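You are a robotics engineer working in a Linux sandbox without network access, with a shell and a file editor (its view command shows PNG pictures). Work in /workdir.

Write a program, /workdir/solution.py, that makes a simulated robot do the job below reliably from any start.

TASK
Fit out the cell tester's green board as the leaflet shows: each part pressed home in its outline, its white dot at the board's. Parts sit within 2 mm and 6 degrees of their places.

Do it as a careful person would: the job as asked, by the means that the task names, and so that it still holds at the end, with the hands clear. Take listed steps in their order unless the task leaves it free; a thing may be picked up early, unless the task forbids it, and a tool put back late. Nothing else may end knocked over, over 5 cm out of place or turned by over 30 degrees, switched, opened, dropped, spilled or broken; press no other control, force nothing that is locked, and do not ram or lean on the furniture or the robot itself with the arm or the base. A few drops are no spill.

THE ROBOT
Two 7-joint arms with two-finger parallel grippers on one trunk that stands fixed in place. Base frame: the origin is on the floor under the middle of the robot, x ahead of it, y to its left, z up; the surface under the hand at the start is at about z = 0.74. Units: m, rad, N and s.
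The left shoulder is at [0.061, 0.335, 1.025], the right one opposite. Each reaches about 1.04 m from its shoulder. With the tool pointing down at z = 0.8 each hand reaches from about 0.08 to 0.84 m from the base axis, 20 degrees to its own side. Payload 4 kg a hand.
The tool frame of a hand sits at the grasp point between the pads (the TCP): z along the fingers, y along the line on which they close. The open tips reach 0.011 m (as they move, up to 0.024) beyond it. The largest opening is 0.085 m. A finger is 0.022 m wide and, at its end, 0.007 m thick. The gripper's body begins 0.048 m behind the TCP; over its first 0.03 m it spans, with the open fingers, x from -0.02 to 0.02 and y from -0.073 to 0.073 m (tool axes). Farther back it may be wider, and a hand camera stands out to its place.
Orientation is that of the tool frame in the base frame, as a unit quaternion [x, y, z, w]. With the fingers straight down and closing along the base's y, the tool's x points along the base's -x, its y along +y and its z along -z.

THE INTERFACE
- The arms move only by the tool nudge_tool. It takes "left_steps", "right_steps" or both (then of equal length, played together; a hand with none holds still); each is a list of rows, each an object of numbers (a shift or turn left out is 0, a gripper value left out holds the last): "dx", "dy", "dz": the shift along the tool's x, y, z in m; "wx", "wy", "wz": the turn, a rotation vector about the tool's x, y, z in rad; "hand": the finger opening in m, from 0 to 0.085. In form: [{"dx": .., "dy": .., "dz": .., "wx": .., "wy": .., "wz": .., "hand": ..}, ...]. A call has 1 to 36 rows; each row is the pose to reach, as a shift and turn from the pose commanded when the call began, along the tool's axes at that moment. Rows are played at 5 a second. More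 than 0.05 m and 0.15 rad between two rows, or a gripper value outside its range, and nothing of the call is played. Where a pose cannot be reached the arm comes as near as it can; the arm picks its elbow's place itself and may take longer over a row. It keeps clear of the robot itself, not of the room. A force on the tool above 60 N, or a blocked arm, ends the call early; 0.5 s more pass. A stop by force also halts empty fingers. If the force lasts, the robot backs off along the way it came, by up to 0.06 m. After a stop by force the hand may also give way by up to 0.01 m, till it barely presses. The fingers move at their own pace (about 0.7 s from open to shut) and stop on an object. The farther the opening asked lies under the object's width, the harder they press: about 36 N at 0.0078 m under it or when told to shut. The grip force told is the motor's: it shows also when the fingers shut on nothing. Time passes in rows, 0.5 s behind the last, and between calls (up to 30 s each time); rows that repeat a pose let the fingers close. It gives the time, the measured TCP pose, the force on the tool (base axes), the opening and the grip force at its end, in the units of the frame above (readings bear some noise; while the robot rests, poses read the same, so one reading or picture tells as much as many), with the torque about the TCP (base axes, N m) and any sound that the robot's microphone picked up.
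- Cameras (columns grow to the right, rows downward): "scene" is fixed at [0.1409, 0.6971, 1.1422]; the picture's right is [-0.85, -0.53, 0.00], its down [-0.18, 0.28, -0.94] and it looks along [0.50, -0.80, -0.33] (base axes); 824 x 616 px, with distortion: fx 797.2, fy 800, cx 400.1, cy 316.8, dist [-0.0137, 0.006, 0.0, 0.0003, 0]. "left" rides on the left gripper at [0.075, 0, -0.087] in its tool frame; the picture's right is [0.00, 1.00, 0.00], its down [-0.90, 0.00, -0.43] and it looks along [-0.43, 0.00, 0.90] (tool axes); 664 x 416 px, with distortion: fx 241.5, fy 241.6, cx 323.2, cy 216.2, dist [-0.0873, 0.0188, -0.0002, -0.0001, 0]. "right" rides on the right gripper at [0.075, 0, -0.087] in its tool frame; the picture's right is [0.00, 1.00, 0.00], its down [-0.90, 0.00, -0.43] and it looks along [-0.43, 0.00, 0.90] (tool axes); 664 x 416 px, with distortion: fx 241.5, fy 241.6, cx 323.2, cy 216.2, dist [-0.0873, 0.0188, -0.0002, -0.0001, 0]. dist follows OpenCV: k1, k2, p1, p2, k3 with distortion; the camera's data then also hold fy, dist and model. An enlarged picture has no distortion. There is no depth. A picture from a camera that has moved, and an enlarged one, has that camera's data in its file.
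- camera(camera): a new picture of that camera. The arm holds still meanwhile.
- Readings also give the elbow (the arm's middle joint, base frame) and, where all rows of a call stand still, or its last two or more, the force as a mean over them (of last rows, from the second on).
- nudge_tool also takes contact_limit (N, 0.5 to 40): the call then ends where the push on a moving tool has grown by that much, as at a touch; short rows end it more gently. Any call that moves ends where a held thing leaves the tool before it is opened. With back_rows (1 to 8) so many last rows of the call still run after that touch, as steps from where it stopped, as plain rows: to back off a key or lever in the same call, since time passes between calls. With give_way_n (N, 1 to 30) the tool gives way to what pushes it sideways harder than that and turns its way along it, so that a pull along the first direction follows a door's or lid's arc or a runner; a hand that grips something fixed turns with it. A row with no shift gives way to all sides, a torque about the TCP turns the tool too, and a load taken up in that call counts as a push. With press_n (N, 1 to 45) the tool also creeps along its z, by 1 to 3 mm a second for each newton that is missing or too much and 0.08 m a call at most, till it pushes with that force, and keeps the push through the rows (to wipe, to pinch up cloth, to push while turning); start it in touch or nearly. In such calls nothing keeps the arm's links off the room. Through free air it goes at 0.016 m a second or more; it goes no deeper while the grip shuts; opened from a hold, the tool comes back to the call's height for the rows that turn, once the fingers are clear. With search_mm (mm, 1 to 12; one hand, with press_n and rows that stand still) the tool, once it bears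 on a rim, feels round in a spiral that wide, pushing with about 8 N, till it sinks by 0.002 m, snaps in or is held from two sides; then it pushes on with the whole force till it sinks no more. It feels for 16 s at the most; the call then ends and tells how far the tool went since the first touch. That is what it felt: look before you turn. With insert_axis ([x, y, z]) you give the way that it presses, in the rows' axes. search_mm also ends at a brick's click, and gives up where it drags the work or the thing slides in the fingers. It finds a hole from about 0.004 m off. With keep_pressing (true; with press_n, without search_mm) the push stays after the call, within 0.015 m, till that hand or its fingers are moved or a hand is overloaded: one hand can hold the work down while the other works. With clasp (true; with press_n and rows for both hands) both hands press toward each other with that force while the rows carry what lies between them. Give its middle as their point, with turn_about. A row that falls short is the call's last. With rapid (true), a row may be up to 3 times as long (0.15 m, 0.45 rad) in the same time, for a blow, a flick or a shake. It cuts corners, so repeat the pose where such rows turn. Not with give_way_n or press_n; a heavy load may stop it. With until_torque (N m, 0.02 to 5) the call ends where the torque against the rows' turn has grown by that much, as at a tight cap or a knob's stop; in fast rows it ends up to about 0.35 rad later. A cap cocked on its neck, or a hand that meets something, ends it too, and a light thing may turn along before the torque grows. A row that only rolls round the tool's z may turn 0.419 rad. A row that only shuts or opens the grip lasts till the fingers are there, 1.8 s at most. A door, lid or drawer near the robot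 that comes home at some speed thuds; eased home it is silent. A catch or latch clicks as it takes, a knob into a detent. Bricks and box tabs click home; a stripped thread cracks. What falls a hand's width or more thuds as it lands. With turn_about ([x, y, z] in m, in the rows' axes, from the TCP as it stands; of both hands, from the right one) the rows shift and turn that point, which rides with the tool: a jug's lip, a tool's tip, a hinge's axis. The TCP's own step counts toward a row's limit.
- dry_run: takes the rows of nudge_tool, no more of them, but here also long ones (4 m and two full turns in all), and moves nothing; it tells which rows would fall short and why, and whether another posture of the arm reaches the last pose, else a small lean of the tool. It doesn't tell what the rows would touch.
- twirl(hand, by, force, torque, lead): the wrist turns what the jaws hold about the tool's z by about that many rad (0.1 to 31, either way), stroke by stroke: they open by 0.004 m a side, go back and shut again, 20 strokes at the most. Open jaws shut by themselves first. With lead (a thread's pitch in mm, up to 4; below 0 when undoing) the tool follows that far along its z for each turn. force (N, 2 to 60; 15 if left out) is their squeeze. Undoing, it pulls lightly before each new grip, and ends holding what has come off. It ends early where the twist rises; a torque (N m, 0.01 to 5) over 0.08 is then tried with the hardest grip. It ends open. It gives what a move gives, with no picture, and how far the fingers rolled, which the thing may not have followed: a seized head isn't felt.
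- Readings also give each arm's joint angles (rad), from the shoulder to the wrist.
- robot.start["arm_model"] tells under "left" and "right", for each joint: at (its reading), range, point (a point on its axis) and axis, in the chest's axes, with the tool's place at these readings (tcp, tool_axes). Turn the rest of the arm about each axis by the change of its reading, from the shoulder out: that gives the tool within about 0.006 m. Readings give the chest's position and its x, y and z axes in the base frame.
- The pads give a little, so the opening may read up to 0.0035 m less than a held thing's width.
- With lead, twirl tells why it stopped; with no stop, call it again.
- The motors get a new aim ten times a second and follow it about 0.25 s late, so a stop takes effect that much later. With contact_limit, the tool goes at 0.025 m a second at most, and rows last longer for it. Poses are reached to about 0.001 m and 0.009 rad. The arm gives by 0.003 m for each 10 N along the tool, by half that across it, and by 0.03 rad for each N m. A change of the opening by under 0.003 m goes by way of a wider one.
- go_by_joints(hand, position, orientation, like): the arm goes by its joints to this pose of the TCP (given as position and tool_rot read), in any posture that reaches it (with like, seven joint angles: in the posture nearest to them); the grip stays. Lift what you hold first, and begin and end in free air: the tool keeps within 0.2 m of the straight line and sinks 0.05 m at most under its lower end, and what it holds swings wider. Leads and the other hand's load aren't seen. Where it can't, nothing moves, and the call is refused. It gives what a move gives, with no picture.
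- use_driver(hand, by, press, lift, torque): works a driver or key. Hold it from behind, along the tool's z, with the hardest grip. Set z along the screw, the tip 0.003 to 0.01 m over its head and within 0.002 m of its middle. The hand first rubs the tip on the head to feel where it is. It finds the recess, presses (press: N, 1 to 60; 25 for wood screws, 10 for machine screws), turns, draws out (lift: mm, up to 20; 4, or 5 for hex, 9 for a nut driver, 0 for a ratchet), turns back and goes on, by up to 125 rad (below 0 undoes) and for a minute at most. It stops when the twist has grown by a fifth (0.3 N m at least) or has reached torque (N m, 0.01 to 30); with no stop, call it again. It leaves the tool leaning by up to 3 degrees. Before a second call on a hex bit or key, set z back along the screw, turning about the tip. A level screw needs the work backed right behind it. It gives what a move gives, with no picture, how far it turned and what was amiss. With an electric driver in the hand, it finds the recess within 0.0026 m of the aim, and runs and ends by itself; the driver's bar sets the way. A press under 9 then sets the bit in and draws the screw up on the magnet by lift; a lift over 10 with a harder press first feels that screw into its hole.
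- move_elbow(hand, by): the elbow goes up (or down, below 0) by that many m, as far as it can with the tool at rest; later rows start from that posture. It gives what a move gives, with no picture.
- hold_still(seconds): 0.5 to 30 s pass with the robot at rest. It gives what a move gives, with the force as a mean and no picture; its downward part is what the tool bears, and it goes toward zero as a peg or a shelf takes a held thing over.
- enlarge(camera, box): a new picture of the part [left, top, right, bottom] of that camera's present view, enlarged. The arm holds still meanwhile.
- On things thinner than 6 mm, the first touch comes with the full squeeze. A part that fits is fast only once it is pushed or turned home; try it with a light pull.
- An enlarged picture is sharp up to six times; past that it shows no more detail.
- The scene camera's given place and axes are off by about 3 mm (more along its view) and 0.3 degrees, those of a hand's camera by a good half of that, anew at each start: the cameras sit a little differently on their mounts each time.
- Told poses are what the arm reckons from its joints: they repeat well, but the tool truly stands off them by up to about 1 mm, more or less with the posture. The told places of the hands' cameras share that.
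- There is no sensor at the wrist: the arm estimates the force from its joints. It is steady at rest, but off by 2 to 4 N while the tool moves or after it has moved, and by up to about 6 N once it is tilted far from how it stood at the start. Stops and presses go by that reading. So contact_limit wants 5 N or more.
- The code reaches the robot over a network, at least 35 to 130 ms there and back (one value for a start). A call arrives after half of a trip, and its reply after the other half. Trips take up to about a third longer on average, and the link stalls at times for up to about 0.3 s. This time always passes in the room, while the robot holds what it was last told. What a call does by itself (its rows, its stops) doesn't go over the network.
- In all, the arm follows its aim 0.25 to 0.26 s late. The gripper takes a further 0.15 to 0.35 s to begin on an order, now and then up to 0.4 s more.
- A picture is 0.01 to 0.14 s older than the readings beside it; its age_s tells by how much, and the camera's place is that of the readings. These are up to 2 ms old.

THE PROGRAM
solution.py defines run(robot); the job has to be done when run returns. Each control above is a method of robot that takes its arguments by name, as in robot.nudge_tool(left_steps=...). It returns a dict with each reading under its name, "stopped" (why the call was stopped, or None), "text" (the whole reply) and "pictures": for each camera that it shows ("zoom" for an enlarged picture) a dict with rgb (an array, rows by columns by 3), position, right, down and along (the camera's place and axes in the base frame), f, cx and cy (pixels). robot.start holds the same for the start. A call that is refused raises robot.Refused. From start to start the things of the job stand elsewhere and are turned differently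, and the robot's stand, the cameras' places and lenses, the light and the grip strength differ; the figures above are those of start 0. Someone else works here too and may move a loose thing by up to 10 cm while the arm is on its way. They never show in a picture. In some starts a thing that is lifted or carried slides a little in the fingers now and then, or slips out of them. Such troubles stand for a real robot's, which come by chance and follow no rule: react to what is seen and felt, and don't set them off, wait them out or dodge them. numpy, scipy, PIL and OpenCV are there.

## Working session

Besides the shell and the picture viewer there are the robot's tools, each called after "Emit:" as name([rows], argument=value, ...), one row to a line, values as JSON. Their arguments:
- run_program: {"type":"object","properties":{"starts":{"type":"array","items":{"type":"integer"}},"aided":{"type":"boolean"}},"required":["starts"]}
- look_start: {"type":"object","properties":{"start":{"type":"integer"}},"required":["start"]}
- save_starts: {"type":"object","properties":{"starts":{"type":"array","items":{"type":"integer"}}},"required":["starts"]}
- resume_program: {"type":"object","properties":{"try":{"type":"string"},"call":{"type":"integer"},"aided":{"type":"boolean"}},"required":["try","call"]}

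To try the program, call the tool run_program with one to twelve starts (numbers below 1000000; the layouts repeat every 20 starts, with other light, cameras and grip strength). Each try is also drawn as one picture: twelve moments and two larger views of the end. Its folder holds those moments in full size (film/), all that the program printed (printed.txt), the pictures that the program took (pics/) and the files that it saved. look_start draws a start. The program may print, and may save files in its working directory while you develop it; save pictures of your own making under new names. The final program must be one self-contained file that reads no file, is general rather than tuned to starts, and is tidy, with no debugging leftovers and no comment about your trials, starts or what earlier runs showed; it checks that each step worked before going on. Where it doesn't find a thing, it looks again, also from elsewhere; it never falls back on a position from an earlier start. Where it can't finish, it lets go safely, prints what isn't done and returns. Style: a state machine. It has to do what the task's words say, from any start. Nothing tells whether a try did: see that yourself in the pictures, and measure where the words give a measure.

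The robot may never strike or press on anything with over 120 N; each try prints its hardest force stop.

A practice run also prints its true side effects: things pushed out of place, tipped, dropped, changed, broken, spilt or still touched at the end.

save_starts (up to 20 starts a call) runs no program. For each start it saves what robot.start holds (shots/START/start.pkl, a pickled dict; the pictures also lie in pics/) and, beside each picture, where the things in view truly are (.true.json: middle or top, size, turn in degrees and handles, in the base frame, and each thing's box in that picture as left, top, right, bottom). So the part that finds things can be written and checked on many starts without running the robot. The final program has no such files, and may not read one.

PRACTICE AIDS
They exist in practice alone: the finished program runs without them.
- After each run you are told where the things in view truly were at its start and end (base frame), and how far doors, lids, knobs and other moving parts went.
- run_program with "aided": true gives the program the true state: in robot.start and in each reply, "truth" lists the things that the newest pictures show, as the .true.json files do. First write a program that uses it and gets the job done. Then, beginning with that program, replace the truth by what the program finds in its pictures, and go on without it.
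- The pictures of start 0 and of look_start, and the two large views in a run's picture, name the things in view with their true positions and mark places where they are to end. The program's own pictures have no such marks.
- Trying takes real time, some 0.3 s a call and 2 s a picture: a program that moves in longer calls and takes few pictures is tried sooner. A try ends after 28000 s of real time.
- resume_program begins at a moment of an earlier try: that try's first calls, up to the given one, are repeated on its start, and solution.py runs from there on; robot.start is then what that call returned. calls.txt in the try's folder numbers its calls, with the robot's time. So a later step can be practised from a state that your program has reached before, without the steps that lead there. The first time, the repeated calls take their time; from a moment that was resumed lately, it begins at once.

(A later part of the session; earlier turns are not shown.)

Emit:
run_program(starts=[7,8,9,10,12,13,15,16,18,19], aided=true)

```text
start 7: the program ran to its end; ended at 1384 s after 951 calls; force stops 0; side effects: none; picture: runs/019_start7/film.png
truly, at the start (base frame, m): processor module middle [0.645, 0.373, 0.749], turned 124.0 degrees; relay middle [0.44, 0.086, 0.751], turned 62.0 degrees; charger card middle [0.618, 0.178, 0.763], turned -90.0 degrees; charger card middle [0.56, 0.316, 0.763], turned -90.0 degrees; terminal plug middle [0.544, 0.287, 0.752], turned 139.0 degrees; fuse middle [0.541, 0.395, 0.743], turned -6.0 degrees; buzzer middle [0.475, 0.155, 0.754], turned -135.0 degrees; display module middle [0.555, -0.46, 0.746], turned -89.0 degrees; radio module middle [0.67, -0.272, 0.746], turned 129.0 degrees; relay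 middle [0.442, -0.242, 0.751], turned 75.0 degrees; charger card middle [0.56, -0.224, 0.763], turned -90.0 degrees; charger card middle [0.56, -0.298, 0.763], turned -90.0 degrees; terminal plug middle [0.612, -0.258, 0.752], turned 160.0 degrees; knurled knob middle [0.692, -0.223, 0.748], turned -126.0 degrees; first module board middle [0.56, 0.25, 0.747], turned -90.0 degrees; green main board middle [0.6, -0.02, 0.759], turned -90.0 degrees
truly, at the end (base frame, m): processor module middle [0.594, 0.042, 0.77], turned -90.0 degrees; relay middle [0.644, -0.08, 0.775], turned -90.0 degrees; charger card middle [0.646, 0.032, 0.779], turned 89.0 degrees; charger card middle [0.646, 0.07, 0.779], turned -90.0 degrees; terminal plug middle [0.546, 0.068, 0.774], turned -90.0 degrees; fuse middle [0.546, -0.016, 0.773], turned 91.0 degrees; buzzer middle [0.546, -0.06, 0.772], turned -90.0 degrees; display module middle [0.594, -0.086, 0.77], turned -90.0 degrees; radio module middle [0.594, -0.02, 0.77], turned -90.0 degrees; relay middle [0.644, -0.114, 0.775], turned -90.0 degrees; charger card middle [0.646, -0.006, 0.778], turned -90.0 degrees; charger card middle [0.646, -0.044, 0.778], turned 90.0 degrees; terminal plug middle [0.546, 0.028, 0.774], turned -90.0 degrees; knurled knob middle [0.546, -0.104, 0.778], turned 36.0 degrees; second module board middle [0.56, -0.29, 0.747], turned -90.0 degrees; black lead middle [0.677, -0.582, 0.742]
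All parts are fitted.
done 14 t 1383.7

start 8: the program ran to its end; ended at 1624 s after 1133 calls; force stops 0; side effects: none; picture: runs/019_start8/film.png
truly, at the start (base frame, m): processor module middle [0.591, 0.209, 0.753], turned -139.0 degrees; relay middle [0.778, 0.221, 0.751], turned 94.0 degrees; charger card middle [0.684, 0.234, 0.763], turned -87.0 degrees; charger card middle [0.618, 0.368, 0.763], turned -87.0 degrees; terminal plug middle [0.602, 0.323, 0.752], turned -76.0 degrees; fuse middle [0.658, 0.45, 0.743], turned -160.0 degrees; buzzer middle [0.531, 0.145, 0.748], turned -140.0 degrees; display module middle [0.455, -0.085, 0.746], turned 26.0 degrees; radio module middle [0.617, -0.328, 0.752], turned 147.0 degrees; relay middle [0.595, -0.117, 0.748], turned 178.0 degrees; charger card middle [0.623, -0.191, 0.763], turned -87.0 degrees; charger card middle [0.627, -0.265, 0.763], turned -87.0 degrees; terminal plug middle [0.529, -0.04, 0.746], turned 165.0 degrees; knurled knob middle [0.521, -0.139, 0.749], turned -150.0 degrees; first module board middle [0.622, 0.302, 0.747], turned -87.0 degrees; green main board middle [0.65, 0.03, 0.759], turned -90.0 degrees
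truly, at the end (base frame, m): processor module middle [0.644, 0.092, 0.77], turned -90.0 degrees; relay middle [0.694, -0.03, 0.775], turned -90.0 degrees; charger card middle [0.696, 0.082, 0.778], turned 91.0 degrees; charger card middle [0.696, 0.12, 0.778], turned -90.0 degrees; terminal plug middle [0.596, 0.119, 0.774], turned -90.0 degrees; fuse middle [0.596, 0.035, 0.774], turned -90.0 degrees; buzzer middle [0.596, -0.01, 0.772], turned -90.0 degrees; display module middle [0.644, -0.035, 0.77], turned -90.0 degrees; radio module middle [0.644, 0.03, 0.77], turned -90.0 degrees; relay middle [0.694, -0.064, 0.775], turned -90.0 degrees; charger card middle [0.696, 0.044, 0.778], turned 89.0 degrees; charger card middle [0.696, 0.006, 0.778], turned 90.0 degrees; terminal plug middle [0.596, 0.078, 0.774], turned -91.0 degrees; knurled knob middle [0.596, -0.054, 0.778], turned -10.0 degrees; first module board middle [0.622, 0.303, 0.747], turned -87.0 degrees
Trouble: the knob is not seen in the hand
Trouble: the knob is not seen in the hand
Trouble: the knob is not seen in the hand
All parts are fitted.
done 14 t 1624.3

start 9: the program ran to its end; ended at 1437 s after 1035 calls; force stops 0; side effects: none; picture: runs/019_start9/film.png
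truly, at the start (base frame, m): processor module middle [0.703, 0.259, 0.747], turned -120.0 degrees; relay middle [0.468, 0.25, 0.757], turned 179.0 degrees; charger card middle [0.614, 0.224, 0.763], turned -92.0 degrees; charger card middle [0.561, 0.364, 0.763], turned -92.0 degrees; terminal plug middle [0.44, 0.307, 0.746], turned 115.0 degrees; fuse middle [0.465, 0.198, 0.748], turned -123.0 degrees; buzzer middle [0.641, 0.455, 0.748], turned 53.0 degrees; display module middle [0.424, -0.133, 0.746], turned -9.0 degrees; radio module middle [0.599, -0.368, 0.746], turned 85.0 degrees; relay middle [0.536, -0.339, 0.757], turned 91.0 degrees; charger card middle [0.56, -0.174, 0.763], turned -90.0 degrees; charger card middle [0.56, -0.248, 0.763], turned -90.0 degrees; terminal plug middle [0.694, -0.229, 0.746], turned 129.0 degrees; knurled knob middle [0.453, -0.007, 0.748], turned 39.0 degrees; second module board middle [0.56, -0.24, 0.747], turned -90.0 degrees; green main board middle [0.6, 0.03, 0.759], turned -90.0 degrees
truly, at the end (base frame, m): processor module middle [0.594, 0.092, 0.77], turned -90.0 degrees; relay middle [0.644, -0.03, 0.775], turned -90.0 degrees; charger card middle [0.646, 0.082, 0.778], turned -90.0 degrees; charger card middle [0.646, 0.12, 0.778], turned -90.0 degrees; terminal plug middle [0.546, 0.118, 0.774], turned -90.0 degrees; fuse middle [0.546, 0.034, 0.774], turned 90.0 degrees; buzzer middle [0.546, -0.01, 0.772], turned -91.0 degrees; display module middle [0.594, -0.036, 0.771], turned -90.0 degrees; radio module middle [0.594, 0.03, 0.77], turned -90.0 degrees; relay middle [0.644, -0.064, 0.775], turned -90.0 degrees; charger card middle [0.646, 0.044, 0.778], turned 89.0 degrees; charger card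 middle [0.646, 0.006, 0.778], turned 90.0 degrees; terminal plug middle [0.546, 0.078, 0.774], turned -91.0 degrees; knurled knob middle [0.546, -0.054, 0.778], turned -129.0 degrees; first module board middle [0.558, 0.298, 0.747], turned -92.0 degrees; black lead middle [0.677, -0.532, 0.742]
Trouble: the fuse is not seen in the hand
Trouble: the fuse is not seen in the hand
Trouble: the fuse is not seen in the hand
Trouble: the right arm was held up on its way
All parts are fitted.
done 14 t 1436.5

start 10: the program ran to its end; ended at 1314 s after 944 calls; force stops 0; side effects: none; picture: runs/019_start10/film.png
truly, at the start (base frame, m): processor module middle [0.702, 0.147, 0.747], turned 54.0 degrees; relay middle [0.647, 0.223, 0.757], turned 125.0 degrees; charger card middle [0.614, 0.206, 0.763], turned -90.0 degrees; charger card middle [0.556, 0.344, 0.763], turned -90.0 degrees; terminal plug middle [0.555, 0.158, 0.75], turned -117.0 degrees; fuse middle [0.388, 0.3, 0.743], turned 116.0 degrees; buzzer middle [0.689, 0.29, 0.748], turned -34.0 degrees; display module middle [0.435, -0.107, 0.746], turned 38.0 degrees; radio module middle [0.491, -0.443, 0.746], turned 82.0 degrees; relay middle [0.442, -0.426, 0.751], turned 84.0 degrees; charger card middle [0.567, -0.209, 0.763], turned -94.0 degrees; charger card middle [0.562, -0.283, 0.763], turned -94.0 degrees; terminal plug middle [0.7, -0.325, 0.746], turned -4.0 degrees; knurled knob middle [0.593, -0.295, 0.754], turned -85.0 degrees; second module board middle [0.562, -0.275, 0.747], turned -94.0 degrees; green main board middle [0.6, -0.02, 0.759], turned -90.0 degrees
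truly, at the end (base frame, m): processor module middle [0.594, 0.042, 0.77], turned -90.0 degrees; relay middle [0.644, -0.08, 0.775], turned -91.0 degrees; charger card middle [0.646, 0.032, 0.778], turned 89.0 degrees; charger card middle [0.646, 0.07, 0.778], turned -90.0 degrees; terminal plug middle [0.546, 0.068, 0.774], turned -90.0 degrees; fuse middle [0.546, -0.015, 0.774], turned 90.0 degrees; buzzer middle [0.546, -0.06, 0.772], turned 90.0 degrees; display module middle [0.594, -0.086, 0.77], turned -90.0 degrees; radio module middle [0.594, -0.02, 0.771], turned -91.0 degrees; relay middle [0.644, -0.114, 0.775], turned -89.0 degrees; charger card middle [0.646, -0.006, 0.778], turned -89.0 degrees; charger card middle [0.646, -0.043, 0.779], turned 89.0 degrees; terminal plug middle [0.546, 0.028, 0.774], turned -90.0 degrees; knurled knob middle [0.546, -0.104, 0.778], turned -67.0 degrees; black lead middle [0.677, -0.582, 0.742]; first module board middle [0.556, 0.278, 0.747], turned -90.0 degrees
All parts are fitted.
done 14 t 1314.0

start 12: the program ran to its end; ended at 1499 s after 1076 calls; force stops 0; side effects: none; picture: runs/019_start12/film.png
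truly, at the start (base frame, m): processor module middle [0.546, 0.307, 0.749], turned -151.0 degrees; relay middle [0.415, 0.059, 0.751], turned -1.0 degrees; charger card middle [0.62, 0.116, 0.763], turned -89.0 degrees; charger card middle [0.561, 0.254, 0.763], turned -89.0 degrees; terminal plug middle [0.437, 0.213, 0.746], turned 82.0 degrees; fuse middle [0.48, -0.1, 0.743], turned -59.0 degrees; buzzer middle [0.606, 0.329, 0.748], turned -160.0 degrees; display module middle [0.466, -0.163, 0.746], turned -14.0 degrees; radio module middle [0.73, -0.031, 0.746], turned 98.0 degrees; relay middle [0.548, -0.436, 0.757], turned -66.0 degrees; charger card middle [0.537, -0.303, 0.763], turned -90.0 degrees; charger card middle [0.537, -0.377, 0.763], turned -90.0 degrees; terminal plug middle [0.387, -0.207, 0.746], turned 91.0 degrees; knurled knob middle [0.705, -0.275, 0.748], turned -4.0 degrees; first module board middle [0.561, 0.188, 0.747], turned -89.0 degrees; green main board middle [0.6, -0.07, 0.759], turned -90.0 degrees
truly, at the end (base frame, m): processor module middle [0.594, -0.008, 0.77], turned -90.0 degrees; relay middle [0.644, -0.129, 0.775], turned -90.0 degrees; charger card middle [0.646, -0.018, 0.778], turned -90.0 degrees; charger card middle [0.646, 0.02, 0.778], turned -90.0 degrees; terminal plug middle [0.546, 0.018, 0.775], turned -90.0 degrees; fuse middle [0.546, -0.065, 0.774], turned 90.0 degrees; buzzer middle [0.546, -0.11, 0.772], turned -90.0 degrees; display module middle [0.594, -0.136, 0.771], turned -90.0 degrees; radio module middle [0.594, -0.069, 0.77], turned -90.0 degrees; charger card middle [0.646, -0.055, 0.778], turned 90.0 degrees; charger card middle [0.646, -0.094, 0.778], turned -90.0 degrees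; terminal plug middle [0.546, -0.022, 0.774], turned -91.0 degrees; knurled knob middle [0.546, -0.154, 0.778], turned 28.0 degrees; second module board middle [0.537, -0.369, 0.747], turned -90.0 degrees; yellow lead middle [0.677, -0.532, 0.742]; black lead middle [0.677, -0.632, 0.742]
Trouble: the right arm was held up on its way
Trouble: the right arm was held up on its way
All parts are fitted.
done 14 t 1499.4

start 13: the program ran to its end; ended at 1288 s after 927 calls; force stops 0; side effects: none; picture: runs/019_start13/film.png
truly, at the start (base frame, m): processor module middle [0.697, 0.323, 0.747], turned -59.0 degrees; relay middle [0.474, 0.286, 0.757], turned 4.0 degrees; charger card middle [0.618, 0.128, 0.763], turned -90.0 degrees; charger card middle [0.56, 0.266, 0.763], turned -90.0 degrees; terminal plug middle [0.482, -0.062, 0.746], turned 33.0 degrees; fuse middle [0.581, 0.317, 0.749], turned 161.0 degrees; buzzer middle [0.471, -0.138, 0.748], turned -138.0 degrees; display module middle [0.476, -0.357, 0.752], turned 180.0 degrees; radio module middle [0.414, -0.256, 0.746], turned 46.0 degrees; relay middle [0.685, -0.283, 0.751], turned 157.0 degrees; charger card middle [0.555, -0.257, 0.763], turned -90.0 degrees; charger card middle [0.555, -0.331, 0.763], turned -90.0 degrees; terminal plug middle [0.656, -0.481, 0.746], turned -109.0 degrees; knurled knob middle [0.465, -0.098, 0.748], turned 130.0 degrees; second module board middle [0.555, -0.323, 0.747], turned -90.0 degrees; yellow lead middle [0.677, -0.532, 0.742]
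truly, at the end (base frame, m): processor module middle [0.594, -0.008, 0.77], turned -90.0 degrees; relay middle [0.644, -0.13, 0.775], turned -90.0 degrees; charger card middle [0.646, -0.018, 0.778], turned 90.0 degrees; charger card middle [0.646, 0.02, 0.778], turned -90.0 degrees; terminal plug middle [0.546, 0.019, 0.774], turned -90.0 degrees; fuse middle [0.546, -0.065, 0.774], turned 90.0 degrees; buzzer middle [0.546, -0.11, 0.772], turned 90.0 degrees; display module middle [0.594, -0.136, 0.77], turned -90.0 degrees; radio module middle [0.594, -0.07, 0.77], turned -90.0 degrees; relay middle [0.644, -0.164, 0.775], turned -90.0 degrees; charger card middle [0.646, -0.056, 0.778], turned 90.0 degrees; charger card middle [0.646, -0.094, 0.778], turned 90.0 degrees; terminal plug middle [0.546, -0.022, 0.774], turned -90.0 degrees; knurled knob middle [0.546, -0.154, 0.778], turned 48.0 degrees; second module board middle [0.555, -0.323, 0.747], turned -90.0 degrees; yellow lead middle [0.678, -0.528, 0.742]
All parts are fitted.
done 14 t 1288.3

start 15: the program did not end by itself; ended at 359 s after 286 calls; force stops 0; side effects: none; picture: runs/019_start15/film.png
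truly, at the start (base frame, m): processor module middle [0.423, 0.061, 0.747], turned 106.0 degrees; relay middle [0.586, 0.306, 0.757], turned -36.0 degrees; charger card middle [0.618, 0.128, 0.763], turned -90.0 degrees; charger card middle [0.56, 0.266, 0.763], turned -90.0 degrees; terminal plug middle [0.709, 0.138, 0.746], turned 157.0 degrees; fuse middle [0.547, 0.181, 0.748], turned -91.0 degrees; buzzer middle [0.581, 0.217, 0.754], turned 70.0 degrees; display module middle [0.614, -0.238, 0.752], turned -105.0 degrees; radio module middle [0.7, -0.259, 0.746], turned 5.0 degrees; relay middle [0.553, -0.479, 0.751], turned -71.0 degrees; charger card middle [0.56, -0.274, 0.763], turned -90.0 degrees; charger card middle [0.56, -0.348, 0.763], turned -90.0 degrees; terminal plug middle [0.455, -0.102, 0.746], turned 157.0 degrees; knurled knob middle [0.441, -0.362, 0.748], turned 43.0 degrees; first module board middle [0.56, 0.2, 0.747], turned -90.0 degrees; green main board middle [0.6, -0.07, 0.759], turned -90.0 degrees
truly, at the end (base frame, m): processor module middle [0.594, -0.008, 0.77], turned -90.0 degrees; relay middle [0.586, 0.306, 0.757], turned -36.0 degrees; charger card middle [0.618, 0.128, 0.763], turned -90.0 degrees; charger card middle [0.56, 0.266, 0.763], turned -90.0 degrees; terminal plug middle [0.709, 0.138, 0.746], turned 157.0 degrees; fuse middle [0.547, 0.181, 0.748], turned -91.0 degrees; buzzer middle [0.581, 0.217, 0.754], turned 70.0 degrees; display module middle [0.614, -0.238, 0.752], turned -105.0 degrees; radio module middle [0.598, -0.069, 0.768], turned -90.0 degrees; relay middle [0.553, -0.479, 0.751], turned -71.0 degrees; charger card middle [0.56, -0.274, 0.763], turned -90.0 degrees; charger card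 middle [0.56, -0.348, 0.763], turned -90.0 degrees; terminal plug middle [0.455, -0.102, 0.746], turned 157.0 degrees; knurled knob middle [0.441, -0.362, 0.748], turned 43.0 degrees; green main board middle [0.6, -0.07, 0.759], turned -90.0 degrees; second module board middle [0.56, -0.34, 0.747], turned -90.0 degrees

start 16: the program ran to its end; ended at 1450 s after 1011 calls; force stops 0; side effects: none; picture: runs/019_start16/film.png
truly, at the start (base frame, m): processor module middle [0.481, 0.168, 0.747], turned 83.0 degrees; relay middle [0.501, 0.019, 0.751], turned -63.0 degrees; charger card middle [0.677, 0.104, 0.763], turned -90.0 degrees; charger card middle [0.619, 0.242, 0.763], turned -90.0 degrees; terminal plug middle [0.489, -0.048, 0.746], turned -178.0 degrees; fuse middle [0.567, 0.113, 0.753], turned -19.0 degrees; buzzer middle [0.617, 0.329, 0.748], turned -80.0 degrees; display module middle [0.749, -0.259, 0.746], turned -33.0 degrees; radio module middle [0.442, -0.09, 0.746], turned 8.0 degrees; relay middle [0.46, -0.233, 0.751], turned 68.0 degrees; charger card middle [0.61, -0.274, 0.763], turned -90.0 degrees; charger card middle [0.61, -0.348, 0.763], turned -90.0 degrees; terminal plug middle [0.637, -0.263, 0.752], turned -11.0 degrees; knurled knob middle [0.528, -0.372, 0.754], turned 103.0 degrees; first module board middle [0.619, 0.176, 0.747], turned -90.0 degrees; green main board middle [0.65, -0.07, 0.759], turned -90.0 degrees
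truly, at the end (base frame, m): processor module middle [0.644, -0.008, 0.77], turned -90.0 degrees; relay middle [0.694, -0.13, 0.775], turned -90.0 degrees; charger card middle [0.696, -0.017, 0.778], turned -90.0 degrees; charger card middle [0.696, 0.02, 0.778], turned -91.0 degrees; terminal plug middle [0.596, 0.018, 0.774], turned -90.0 degrees; fuse middle [0.596, -0.066, 0.773], turned -90.0 degrees; buzzer middle [0.596, -0.11, 0.772], turned -90.0 degrees; display module middle [0.644, -0.136, 0.769], turned -90.0 degrees; radio module middle [0.644, -0.069, 0.771], turned -90.0 degrees; relay middle [0.694, -0.164, 0.775], turned -90.0 degrees; charger card middle [0.696, -0.056, 0.778], turned 90.0 degrees; charger card middle [0.696, -0.094, 0.778], turned -90.0 degrees; terminal plug middle [0.596, -0.022, 0.774], turned -90.0 degrees; knurled knob middle [0.596, -0.154, 0.778], turned 74.0 degrees; second module board middle [0.61, -0.34, 0.747], turned -90.0 degrees
All parts are fitted.
done 14 t 1450.0

start 18: the program ran to its end; ended at 1375 s after 985 calls; force stops 0; side effects: none; picture: runs/019_start18/film.png
truly, at the start (base frame, m): processor module middle [0.443, 0.208, 0.747], turned -17.0 degrees; relay middle [0.455, 0.416, 0.751], turned -74.0 degrees; charger card middle [0.624, 0.312, 0.763], turned -93.0 degrees; charger card middle [0.574, 0.453, 0.763], turned -93.0 degrees; terminal plug middle [0.68, 0.3, 0.746], turned -80.0 degrees; fuse middle [0.383, 0.017, 0.743], turned 121.0 degrees; buzzer middle [0.491, 0.381, 0.754], turned -76.0 degrees; display module middle [0.644, -0.076, 0.749], turned -26.0 degrees; radio module middle [0.465, 0.072, 0.746], turned 61.0 degrees; relay middle [0.68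, -0.189, 0.749], turned 83.0 degrees; charger card middle [0.56, -0.124, 0.763], turned -90.0 degrees; charger card middle [0.56, -0.198, 0.763], turned -90.0 degrees; terminal plug middle [0.457, -0.3, 0.747], turned 103.0 degrees; knurled knob middle [0.532, -0.081, 0.754], turned -148.0 degrees; first module board middle [0.57, 0.387, 0.747], turned -93.0 degrees; second module board middle [0.56, -0.19, 0.747], turned -90.0 degrees
truly, at the end (base frame, m): processor module middle [0.594, 0.142, 0.77], turned -90.0 degrees; relay middle [0.643, 0.02, 0.775], turned -90.0 degrees; charger card middle [0.646, 0.132, 0.778], turned -89.0 degrees; charger card middle [0.646, 0.17, 0.778], turned -90.0 degrees; terminal plug middle [0.546, 0.168, 0.774], turned -90.0 degrees; fuse middle [0.546, 0.085, 0.773], turned -90.0 degrees; buzzer middle [0.546, 0.04, 0.772], turned -90.0 degrees; display module middle [0.594, 0.014, 0.77], turned -90.0 degrees; radio module middle [0.594, 0.08, 0.77], turned -90.0 degrees; relay middle [0.643, -0.014, 0.775], turned -91.0 degrees; charger card middle [0.646, 0.094, 0.778], turned 90.0 degrees; charger card middle [0.646, 0.056, 0.778], turned -90.0 degrees; terminal plug middle [0.546, 0.128, 0.774], turned -90.0 degrees; knurled knob middle [0.546, -0.004, 0.778], turned 14.0 degrees; first module board middle [0.57, 0.387, 0.747], turned -93.0 degrees; yellow lead middle [0.677, -0.382, 0.742]
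All parts are fitted.
done 14 t 1375.0

start 19: the program ran to its end; ended at 1483 s after 1053 calls; force stops 0; side effects: none; picture: runs/019_start19/film.png
truly, at the start (base frame, m): processor module middle [0.465, 0.331, 0.747], turned -175.0 degrees; relay middle [0.685, 0.28, 0.757], turned 152.0 degrees; charger card middle [0.668, 0.178, 0.763], turned -90.0 degrees; charger card middle [0.61, 0.316, 0.763], turned -90.0 degrees; terminal plug middle [0.642, 0.309, 0.752], turned 92.0 degrees; fuse middle [0.598, 0.279, 0.748], turned 104.0 degrees; buzzer middle [0.501, 0.102, 0.748], turned 111.0 degrees; display module middle [0.664, -0.279, 0.752], turned 98.0 degrees; radio module middle [0.592, -0.385, 0.752], turned 48.0 degrees; relay middle [0.483, -0.078, 0.751], turned 113.0 degrees; charger card middle [0.61, -0.224, 0.763], turned -90.0 degrees; charger card middle [0.61, -0.298, 0.763], turned -90.0 degrees; terminal plug middle [0.521, -0.359, 0.752], turned 1.0 degrees; knurled knob middle [0.473, -0.161, 0.748], turned -105.0 degrees; second module board middle [0.61, -0.29, 0.747], turned -90.0 degrees; green main board middle [0.65, -0.02, 0.759], turned -90.0 degrees
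truly, at the end (base frame, m): processor module middle [0.644, 0.042, 0.77], turned -90.0 degrees; relay middle [0.694, -0.08, 0.775], turned -90.0 degrees; charger card middle [0.696, 0.032, 0.778], turned 90.0 degrees; charger card middle [0.697, 0.07, 0.778], turned -90.0 degrees; terminal plug middle [0.597, 0.069, 0.774], turned -90.0 degrees; fuse middle [0.596, -0.015, 0.773], turned -90.0 degrees; buzzer middle [0.596, -0.059, 0.772], turned 90.0 degrees; display module middle [0.644, -0.086, 0.77], turned -90.0 degrees; radio module middle [0.644, -0.019, 0.77], turned -90.0 degrees; relay middle [0.694, -0.114, 0.775], turned -90.0 degrees; charger card middle [0.696, -0.006, 0.778], turned 89.0 degrees; charger card middle [0.696, -0.044, 0.778], turned 90.0 degrees; terminal plug middle [0.596, 0.028, 0.774], turned -90.0 degrees; knurled knob middle [0.596, -0.103, 0.778], turned -118.0 degrees; second module board middle [0.61, -0.29, 0.747], turned -90.0 degrees; black lead middle [0.727, -0.582, 0.742]
Trouble: the display is not seen in the hand
Trouble: the display is not seen in the hand
Trouble: the display is not seen in the hand
All parts are fitted.
done 14 t 1482.6
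```

```bash
cd /workdir; ls runs/019_start15; tail -n 32 runs/019_start15/log.txt | cut -c1-220; tail -n 5 runs/019_start15/printed.txt; tail -n 3 runs/019_start15/calls.txt | cut -c1-300; grep -h rss runs/019*/log.txt
```

```text
calls.txt
film
film.png
log.txt
pics
printed.txt
solution.py
 290.1 #220 SEARCH radio1
 297.9 #228     v41 sight radio ev 430 e 0.90 c 0.98 at [597.4 -69.9 764.1] tilt 3 1.1s
 297.9 #228 APPROACH radio1
 297.9 #228     plan r Seating 0.0 x0@[0 0 -2] 0.2s
 304.2 #233     v42 sight radio ev 449 e 0.85 c 0.96 at [597.7 -69.8 766.9] tilt 0 2.6s
 304.2 #233     now True [597.5 -69.8 766.5] tilt 0 0.90
 304.2 #233 PICK radio1
 311.5 #237     settle [0.5 -0.4 0.4] -> [-0.0 0.3 -0.6] 0.4deg 3 calls
 313.3 #238     nudge r {'contact_limit': 9.0} pos [597.6 -69.7 788.9] F [1.0 1.1 0.8] w 36.6  
 314.4 #239     settle [0.0 0.1 0.2] -> [0.0 0.1 0.3] 0.2deg 1 calls
 318.3 #242 INSPECT radio1
 320.4 #245     v43 hold d [0.1 0.0 -0.5] [0.0 -0.3 -0.1] e 0.83 c 0.89  
 320.4 #245     plan r Seating 0.0 x0@[-0 -0 -2] 0.0s
 320.4 #245 ALIGN radio1
 322.9 #248     v44 hold d [-0.0 0.0 0.0] [-0.0 -0.0 -0.1] e 0.85 c 0.87  
 322.9 #249     v45 board [-0.9 -0.1 1.6][-0.1 0.1 0.1] 0.81
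 331.2 #257     settle [0.2 -0.8 1.2] -> [1.0 -0.7 0.5] 0.5deg 8 calls
 331.2 #257 ENTER radio1
 332.6 #258     nudge r {'contact_limit': 6.0} pos [594.5 -69.1 796.8] F [0.5 0.2 3.6] w 30.0  
 333.4 #259     nudge r {} pos [594.6 -69.0 796.7] F [0.9 1.0 5.0] w 30.0  
 334.1 #260     nudge r {} pos [594.6 -69.0 796.7] F [0.1 0.8 6.3] w 30.0  
 334.9 #261     nudge r {} pos [594.7 -68.9 796.6] F [-0.5 0.5 7.8] w 30.0  
 335.6 #262     nudge r {} pos [595.6 -68.7 796.1] F [2.4 1.3 3.2] w 30.0  
 336.4 #263     nudge r {} pos [595.6 -69.6 790.9] F [2.7 2.0 2.3] w 30.0  
 337.4 #264     profile 4.7/4 4.6/5 4.6/6 4.5/8 4.0/3 -1.2/2 xy [1.1 -0.4] F [3 2 2]
 337.4 #264 PRESS radio1
 344.7 #273     profile -1.3/2 -1.4/4 -1.4/6 -1.5/8 -1.6/9 -1.8/9 -1.8/10 -1.8/12 -3.9/8 xy [0.6 0.8] F [2 1 8]
 345.4 #274     release at [-1.6 2.5 -2.1][0.3 -0.2 0.0] F [0.8 0.2 2.0]
 348.2 #276 VERIFY radio1
 352.5 #281     v47 board [-0.9 -0.3 1.9][-0.0 0.0 0.1] 0.81
 352.5 #281     v46 seen radio NONE
 352.5 #281 SEARCH radio1
284 357.6 s hold_still
285 358.7 s hold_still
286 358.7 s enlarge
1314.0 #944 rss 410 cpu 185
1499.4 #1076 rss 420 cpu 211
1288.3 #927 rss 425 cpu 190
1450.0 #1011 rss 428 cpu 198
1375.0 #985 rss 435 cpu 203
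1482.6 #1053 rss 436 cpu 203
1383.7 #951 rss 424 cpu 192
1624.3 #1133 rss 414 cpu 230
1436.5 #1035 rss 419 cpu 188
```

```bash
cd /workdir && python3 dev/sum.py 019_start8 'knob' 900; python3 dev/sum.py 019_start9 'fuse' 900; python3 dev/sum.py 019_start12 'relay|CHECK|fuse|plug' 900; python3 dev/sum.py 019_start19 'display' 900; grep -h "held up" -B3 runs/019_start12/log.txt runs/019_start9/log.txt | cut -c1-260
```

```text
019_start8
knob11 1117+274: A rH5.0:y105>x0 s.70 P I h.61 rH5.0:y105>x0 H h.60 I !the knob is not seen in the hand REC I h.49(1.6,4)f lS0.2:x4 AL !the knob is not seen in the hand REC I !the knob is not seen in the hand REC ASIDE SD A lS-0.7:x0 s.58 plan none 1.0s SEARCH s.47 s.67 A lH5.7:r150>r0 s.76 P I h.74(1.9,0)f lH6.8:r150>r0 H h.72 I h.63 rS0.2:r0 AL h.57 E PR snap snap V -0.0
019_start9
fuse13 1222+201: A rS9.0:x30 s.85 rS10.5:x30 s.90 P I !the fuse is not seen in the hand REC I !the fuse is not seen in the hand REC I !the fuse is not seen in the hand REC ASIDE SD thud !the right arm was held up on its way REC SEARCH s.91 A rH10.8:x75>x15 s.76 P I h.80 rH7.1:x75>x15 H h.82 I h.82 lS1.4:x15 AL h.80 E NOSNAP PR snap snap V 0.3 CHECK -0.4 0.3 0.9 -0.2 -0.2 -0.1 -0.2 0.5 0.3 0.4 0.4 0.6 0.4 0.7 FINISH
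019_start12
relay7 642+83: A rS0.0:y0 s.88 P I h.78 rS0.0:y0 AL h.95f h.93 E snap snap PR V 0.5
relay8 725+61: A rS0.0:y0 s.91 P I h.96(0.3,3)f rS0.0:y3 AL h.93 E snap snap PR V -0.3
plug9 786+103: A rH4.0:x75>x15 s.86 P I h.89 rH3.7:x75>x15 H h.87(1.4,0) I h.96f lS0.5:x17 AL h.94 E snap snap PR V 0.1
plug10 889+304: A lH4.0:x75>x15 s.91 P I h.91 lH3.8:x75>x15 H h.87 I h.94f rS0.5:x17 AL thud !the right arm was held up on its way REC SEARCH s.85 A rH5.6:x150>y0 s.89 rH4.9:x150>y0 s.92 P I h.91 rH5.1:x150>y0 H STOP !the right arm was held up on its way REC SEARCH s.83 A rH6.2:x90>x0 s.81 P I h.85 rR24.0:x90 SD A rH3.3:x75>x15 s.87 P I h.77 rH3.7:x75>x15 H h.90(1.4,3)f I h.85 lS0.4:x15 AL h.90 E NOSNAP PR V 0.3
fuse13 1379+107: A lH11.0:x75>x15 s.87 P I h.75 lH7.2:x75>x15 H h.80 I h.83 rS1.4:x15 AL h.78 E snap snap PR V 0.0 CHECK -0.3 -0.1 0.8 -0.3 -0.4 -0.0 -0.2 -0.0 0.4 0.6 0.3 0.3 0.3 0.3 FINISH
019_start19
display2 276+171: A rR4.3:y0 s.90 P I !the display is not seen in the hand REC I !the display is not seen in the hand REC I !the display is not seen in the hand REC ASIDE SD A rS0.2:x0 s.25 SEARCH s.87 A lS0.5:x15 s.86 P I h.82 lS0.4:x15 AL h.74 E NOSNAP PR snap snap V 0.2
 958.0 #708     plan r Seating 0.5 x17@[-0 0 8] 0.0s
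 958.0 #708 ALIGN plug10
 966.3 #712     nudge r {} pos [482.6 -19.7 857.4] F [-2.1 0.6 -0.5] w 0.0 stopped in row 10 (right hand): the held thing left the tool; the commanded pose is now the measured one heard: thud
 968.8 #714 !!! Trouble the right arm was held up on its way
--
1024.9 #750     plan r Handover 5.1 x150@[0 -9 3] > y0@[0 0 8] 0.3s
1024.9 #750 HAND_OVER plug10
1030.9 #752     nudge r {} pos [441.5 19.4 851.3] F [0.1 2.1 -1.2] w 0.0 stopped in row 20 (right hand): the held thing left the tool; the commanded pose is now the measured one 
1032.2 #753 !!! Trouble the right arm was held up on its way
--
1283.9 #922 PUT_ASIDE fuse13
1283.9 #922 SET_DOWN fuse13
1285.9 #924     nudge r {} pos [451.0 172.8 846.5] F [3.3 -2.3 4.1] w 0.0 stopped in row 5 (right hand): the held thing left the tool; the commanded pose is now the measured one heard: thud
1288.4 #926 !!! Trouble the right arm was held up on its way
```

```bash
cd /workdir && cat /sys/fs/cgroup/memory.events /sys/fs/cgroup/memory.max /sys/fs/cgroup/memory.peak 2>&1 | head; dmesg 2>&1 | tail -n 8 | cut -c1-250; free -m; for d in runs/019*; do echo $d $(stat -c '%w %y' $d/log.txt | cut -d' ' -f2,5 | sed 's/\.[0-9]*//g'); done; awk '$1>=190 && $1<=291' runs/019_start15/log.txt | cut -c1-200
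```

```text
cat: /sys/fs/cgroup/memory.events: No such file or directory
cat: /sys/fs/cgroup/memory.max: No such file or directory
cat: /sys/fs/cgroup/memory.peak: No such file or directory
bash: line 155: dmesg: command not found
               total        used        free      shared  buff/cache   available
Mem:            3984         370        3412          13         435        3614
Swap:              0           0           0
runs/019_start10 01:00:39 01:39:41
runs/019_start12 01:00:39 01:43:27
runs/019_start13 01:00:01 01:38:02
runs/019_start15 01:00:03 01:09:34
runs/019_start16 01:01:00 01:42:59
runs/019_start18 01:00:31 01:41:33
runs/019_start19 01:00:36 01:43:29
runs/019_start7 01:00:03 01:40:50
runs/019_start8 01:01:05 01:46:54
runs/019_start9 01:00:00 01:40:22
 196.1 #132     v30 hold d [0.0 0.0 0.0] [-0.1 -0.2 -0.1] e 0.74 c 0.87  
 196.1 #133     v31 board [-0.4 0.0 1.4][0.3 0.0 0.2] 0.77
 200.4 #136     settle [0.3 -0.7 1.3] -> [0.1 0.1 -0.3] 0.3deg 3 calls
 200.4 #136 ENTER processor0
 201.7 #137     nudge l {'contact_limit': 6.0} pos [594.1 -8.6 792.0] F [-2.6 0.8 3.3] w 52.2  
 202.4 #138     nudge l {} pos [594.1 -8.7 791.6] F [-3.2 0.8 5.0] w 52.2  
 203.2 #139     nudge l {} pos [594.1 -8.6 791.3] F [-3.6 1.4 6.4] w 52.2  
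 204.0 #140     nudge l {} pos [594.1 -8.6 791.3] F [-3.6 1.5 6.4] w 52.2  
 204.8 #141     nudge l {} pos [594.1 -8.6 791.2] F [-4.0 2.0 8.2] w 52.2  
 205.6 #142     nudge l {} pos [594.1 -8.5 791.0] F [-5.9 1.7 10.2] w 52.2  
 206.4 #143     nudge l {} pos [593.8 -8.5 789.9] F [-4.5 2.0 10.1] w 52.2  
 207.1 #144     nudge l {} pos [593.8 -8.5 789.6] F [-4.6 2.7 11.1] w 52.2  
 207.9 #145     nudge l {} pos [593.8 -8.6 789.4] F [-5.3 3.2 12.7] w 52.2  
 208.6 #146     nudge l {} pos [593.8 -8.6 789.3] F [-5.3 3.6 12.9] w 52.2  
 209.7 #147     profile 5.1/3 4.7/5 4.4/6 4.4/6 4.3/8 4.1/10 3.0/10 2.7/11 2.5/13 2.4/13 xy [-0.3 0.0] F [-5 4 13]
 209.7 #147 PRESS processor0
 210.4 #148     nudge l {} pos [594.0 -8.6 786.2] F [-3.9 4.1 10.1] w 52.2  heard: snap
 211.5 #149     profile 2.3/13 -0.7/10* xy [0.2 0.0] F [-4 4 10]
 212.3 #150     release at [0.0 -0.3 0.6][0.1 0.2 0.3] F [-1.2 2.5 2.3]
 215.1 #152 VERIFY processor0
 219.0 #157     v33 board [-0.4 0.1 1.5][0.2 -0.1 0.1] 0.82
 219.0 #157     v32 seen processor -0.5
 219.0 #157 APPROACH radio1
 219.0 #157     plan r Seating 0.1 x0@[0 0 -2] 0.2s
 234.6 #166     v34 sight radio ev 458 e 0.88 c 0.97 at [699.9 -258.6 746.1] tilt 0 2.1s
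 234.6 #166     now True [700.0 -259.1 744.9] tilt 1 0.91
 234.6 #166 PICK radio1
 240.4 #169     settle [0.1 0.1 -1.3] -> [0.4 -0.1 -0.5] 0.3deg 2 calls
 242.9 #170     nudge r {'contact_limit': 9.0} pos [699.8 -259.4 768.1] F [-0.7 0.8 0.8] w 44.4  
 244.7 #172     nudge r {'contact_limit': 9.0} pos [699.7 -259.4 766.6] F [1.7 1.0 2.2] w 44.4  
 245.8 #173     settle [-0.1 -0.1 1.0] -> [-0.2 -0.1 -0.4] 0.2deg 3 calls
 249.7 #176 INSPECT radio1
 251.8 #179     v35 hold d [-0.0 0.0 -0.4] [0.2 -0.2 -0.4] e 0.87 c 0.77  
 251.8 #179     plan r Seating 0.0 x0@[-0 -0 -2] 0.0s
 251.8 #179 ALIGN radio1
 257.5 #183     v36 hold d [-0.0 0.0 0.0] [-0.1 -0.0 -0.0] e 0.84 c 0.87  
 257.5 #184     v37 board [-0.6 -0.5 1.8][-0.1 0.1 0.1] 0.79
 266.9 #193     settle [0.4 -0.7 1.8] -> [1.0 -0.4 -0.4] 0.4deg 9 calls
 266.9 #193 ENTER radio1
 268.2 #194     nudge r {'contact_limit': 6.0} pos [594.9 -70.0 796.6] F [-0.8 1.8 2.8] w 30.0  
 269.0 #195     nudge r {} pos [595.0 -70.0 796.5] F [-0.3 1.7 4.5] w 30.0  
 269.7 #196     nudge r {} pos [595.0 -70.0 796.5] F [-0.2 1.8 4.7] w 30.0  
 270.6 #197     nudge r {} pos [595.1 -69.8 796.4] F [0.3 1.0 5.9] w 30.0  
 271.3 #198     nudge r {} pos [595.3 -69.7 796.4] F [-1.1 1.5 7.8] w 30.0  
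 272.1 #199     nudge r {} pos [596.1 -70.6 791.1] F [2.4 1.0 0.8] w 30.0  
 273.1 #200     profile 5.0/3 4.9/4 4.9/5 4.8/6 4.8/8 -0.5/1 xy [1.2 -0.6] F [2 1 1]
 273.1 #200 PRESS radio1
 281.7 #211     profile -0.5/1 -0.6/3 -0.6/5 -0.8/7 -0.8/6 -1.0/8 -1.1/9 -1.1/10 -1.1/12 -1.5/14 -3.6/12 xy [0.9 1.3] F [1 -0 12]
 282.5 #212     release at [-0.6 3.2 -1.5][0.0 -0.2 0.2] F [0.8 1.0 3.4]
 285.2 #214 VERIFY radio1
 290.1 #220     v39 board [-0.6 -0.1 1.8][-0.0 0.0 0.1] 0.82
 290.1 #220     v38 seen radio NONE
 290.1 #220 SEARCH radio1
```

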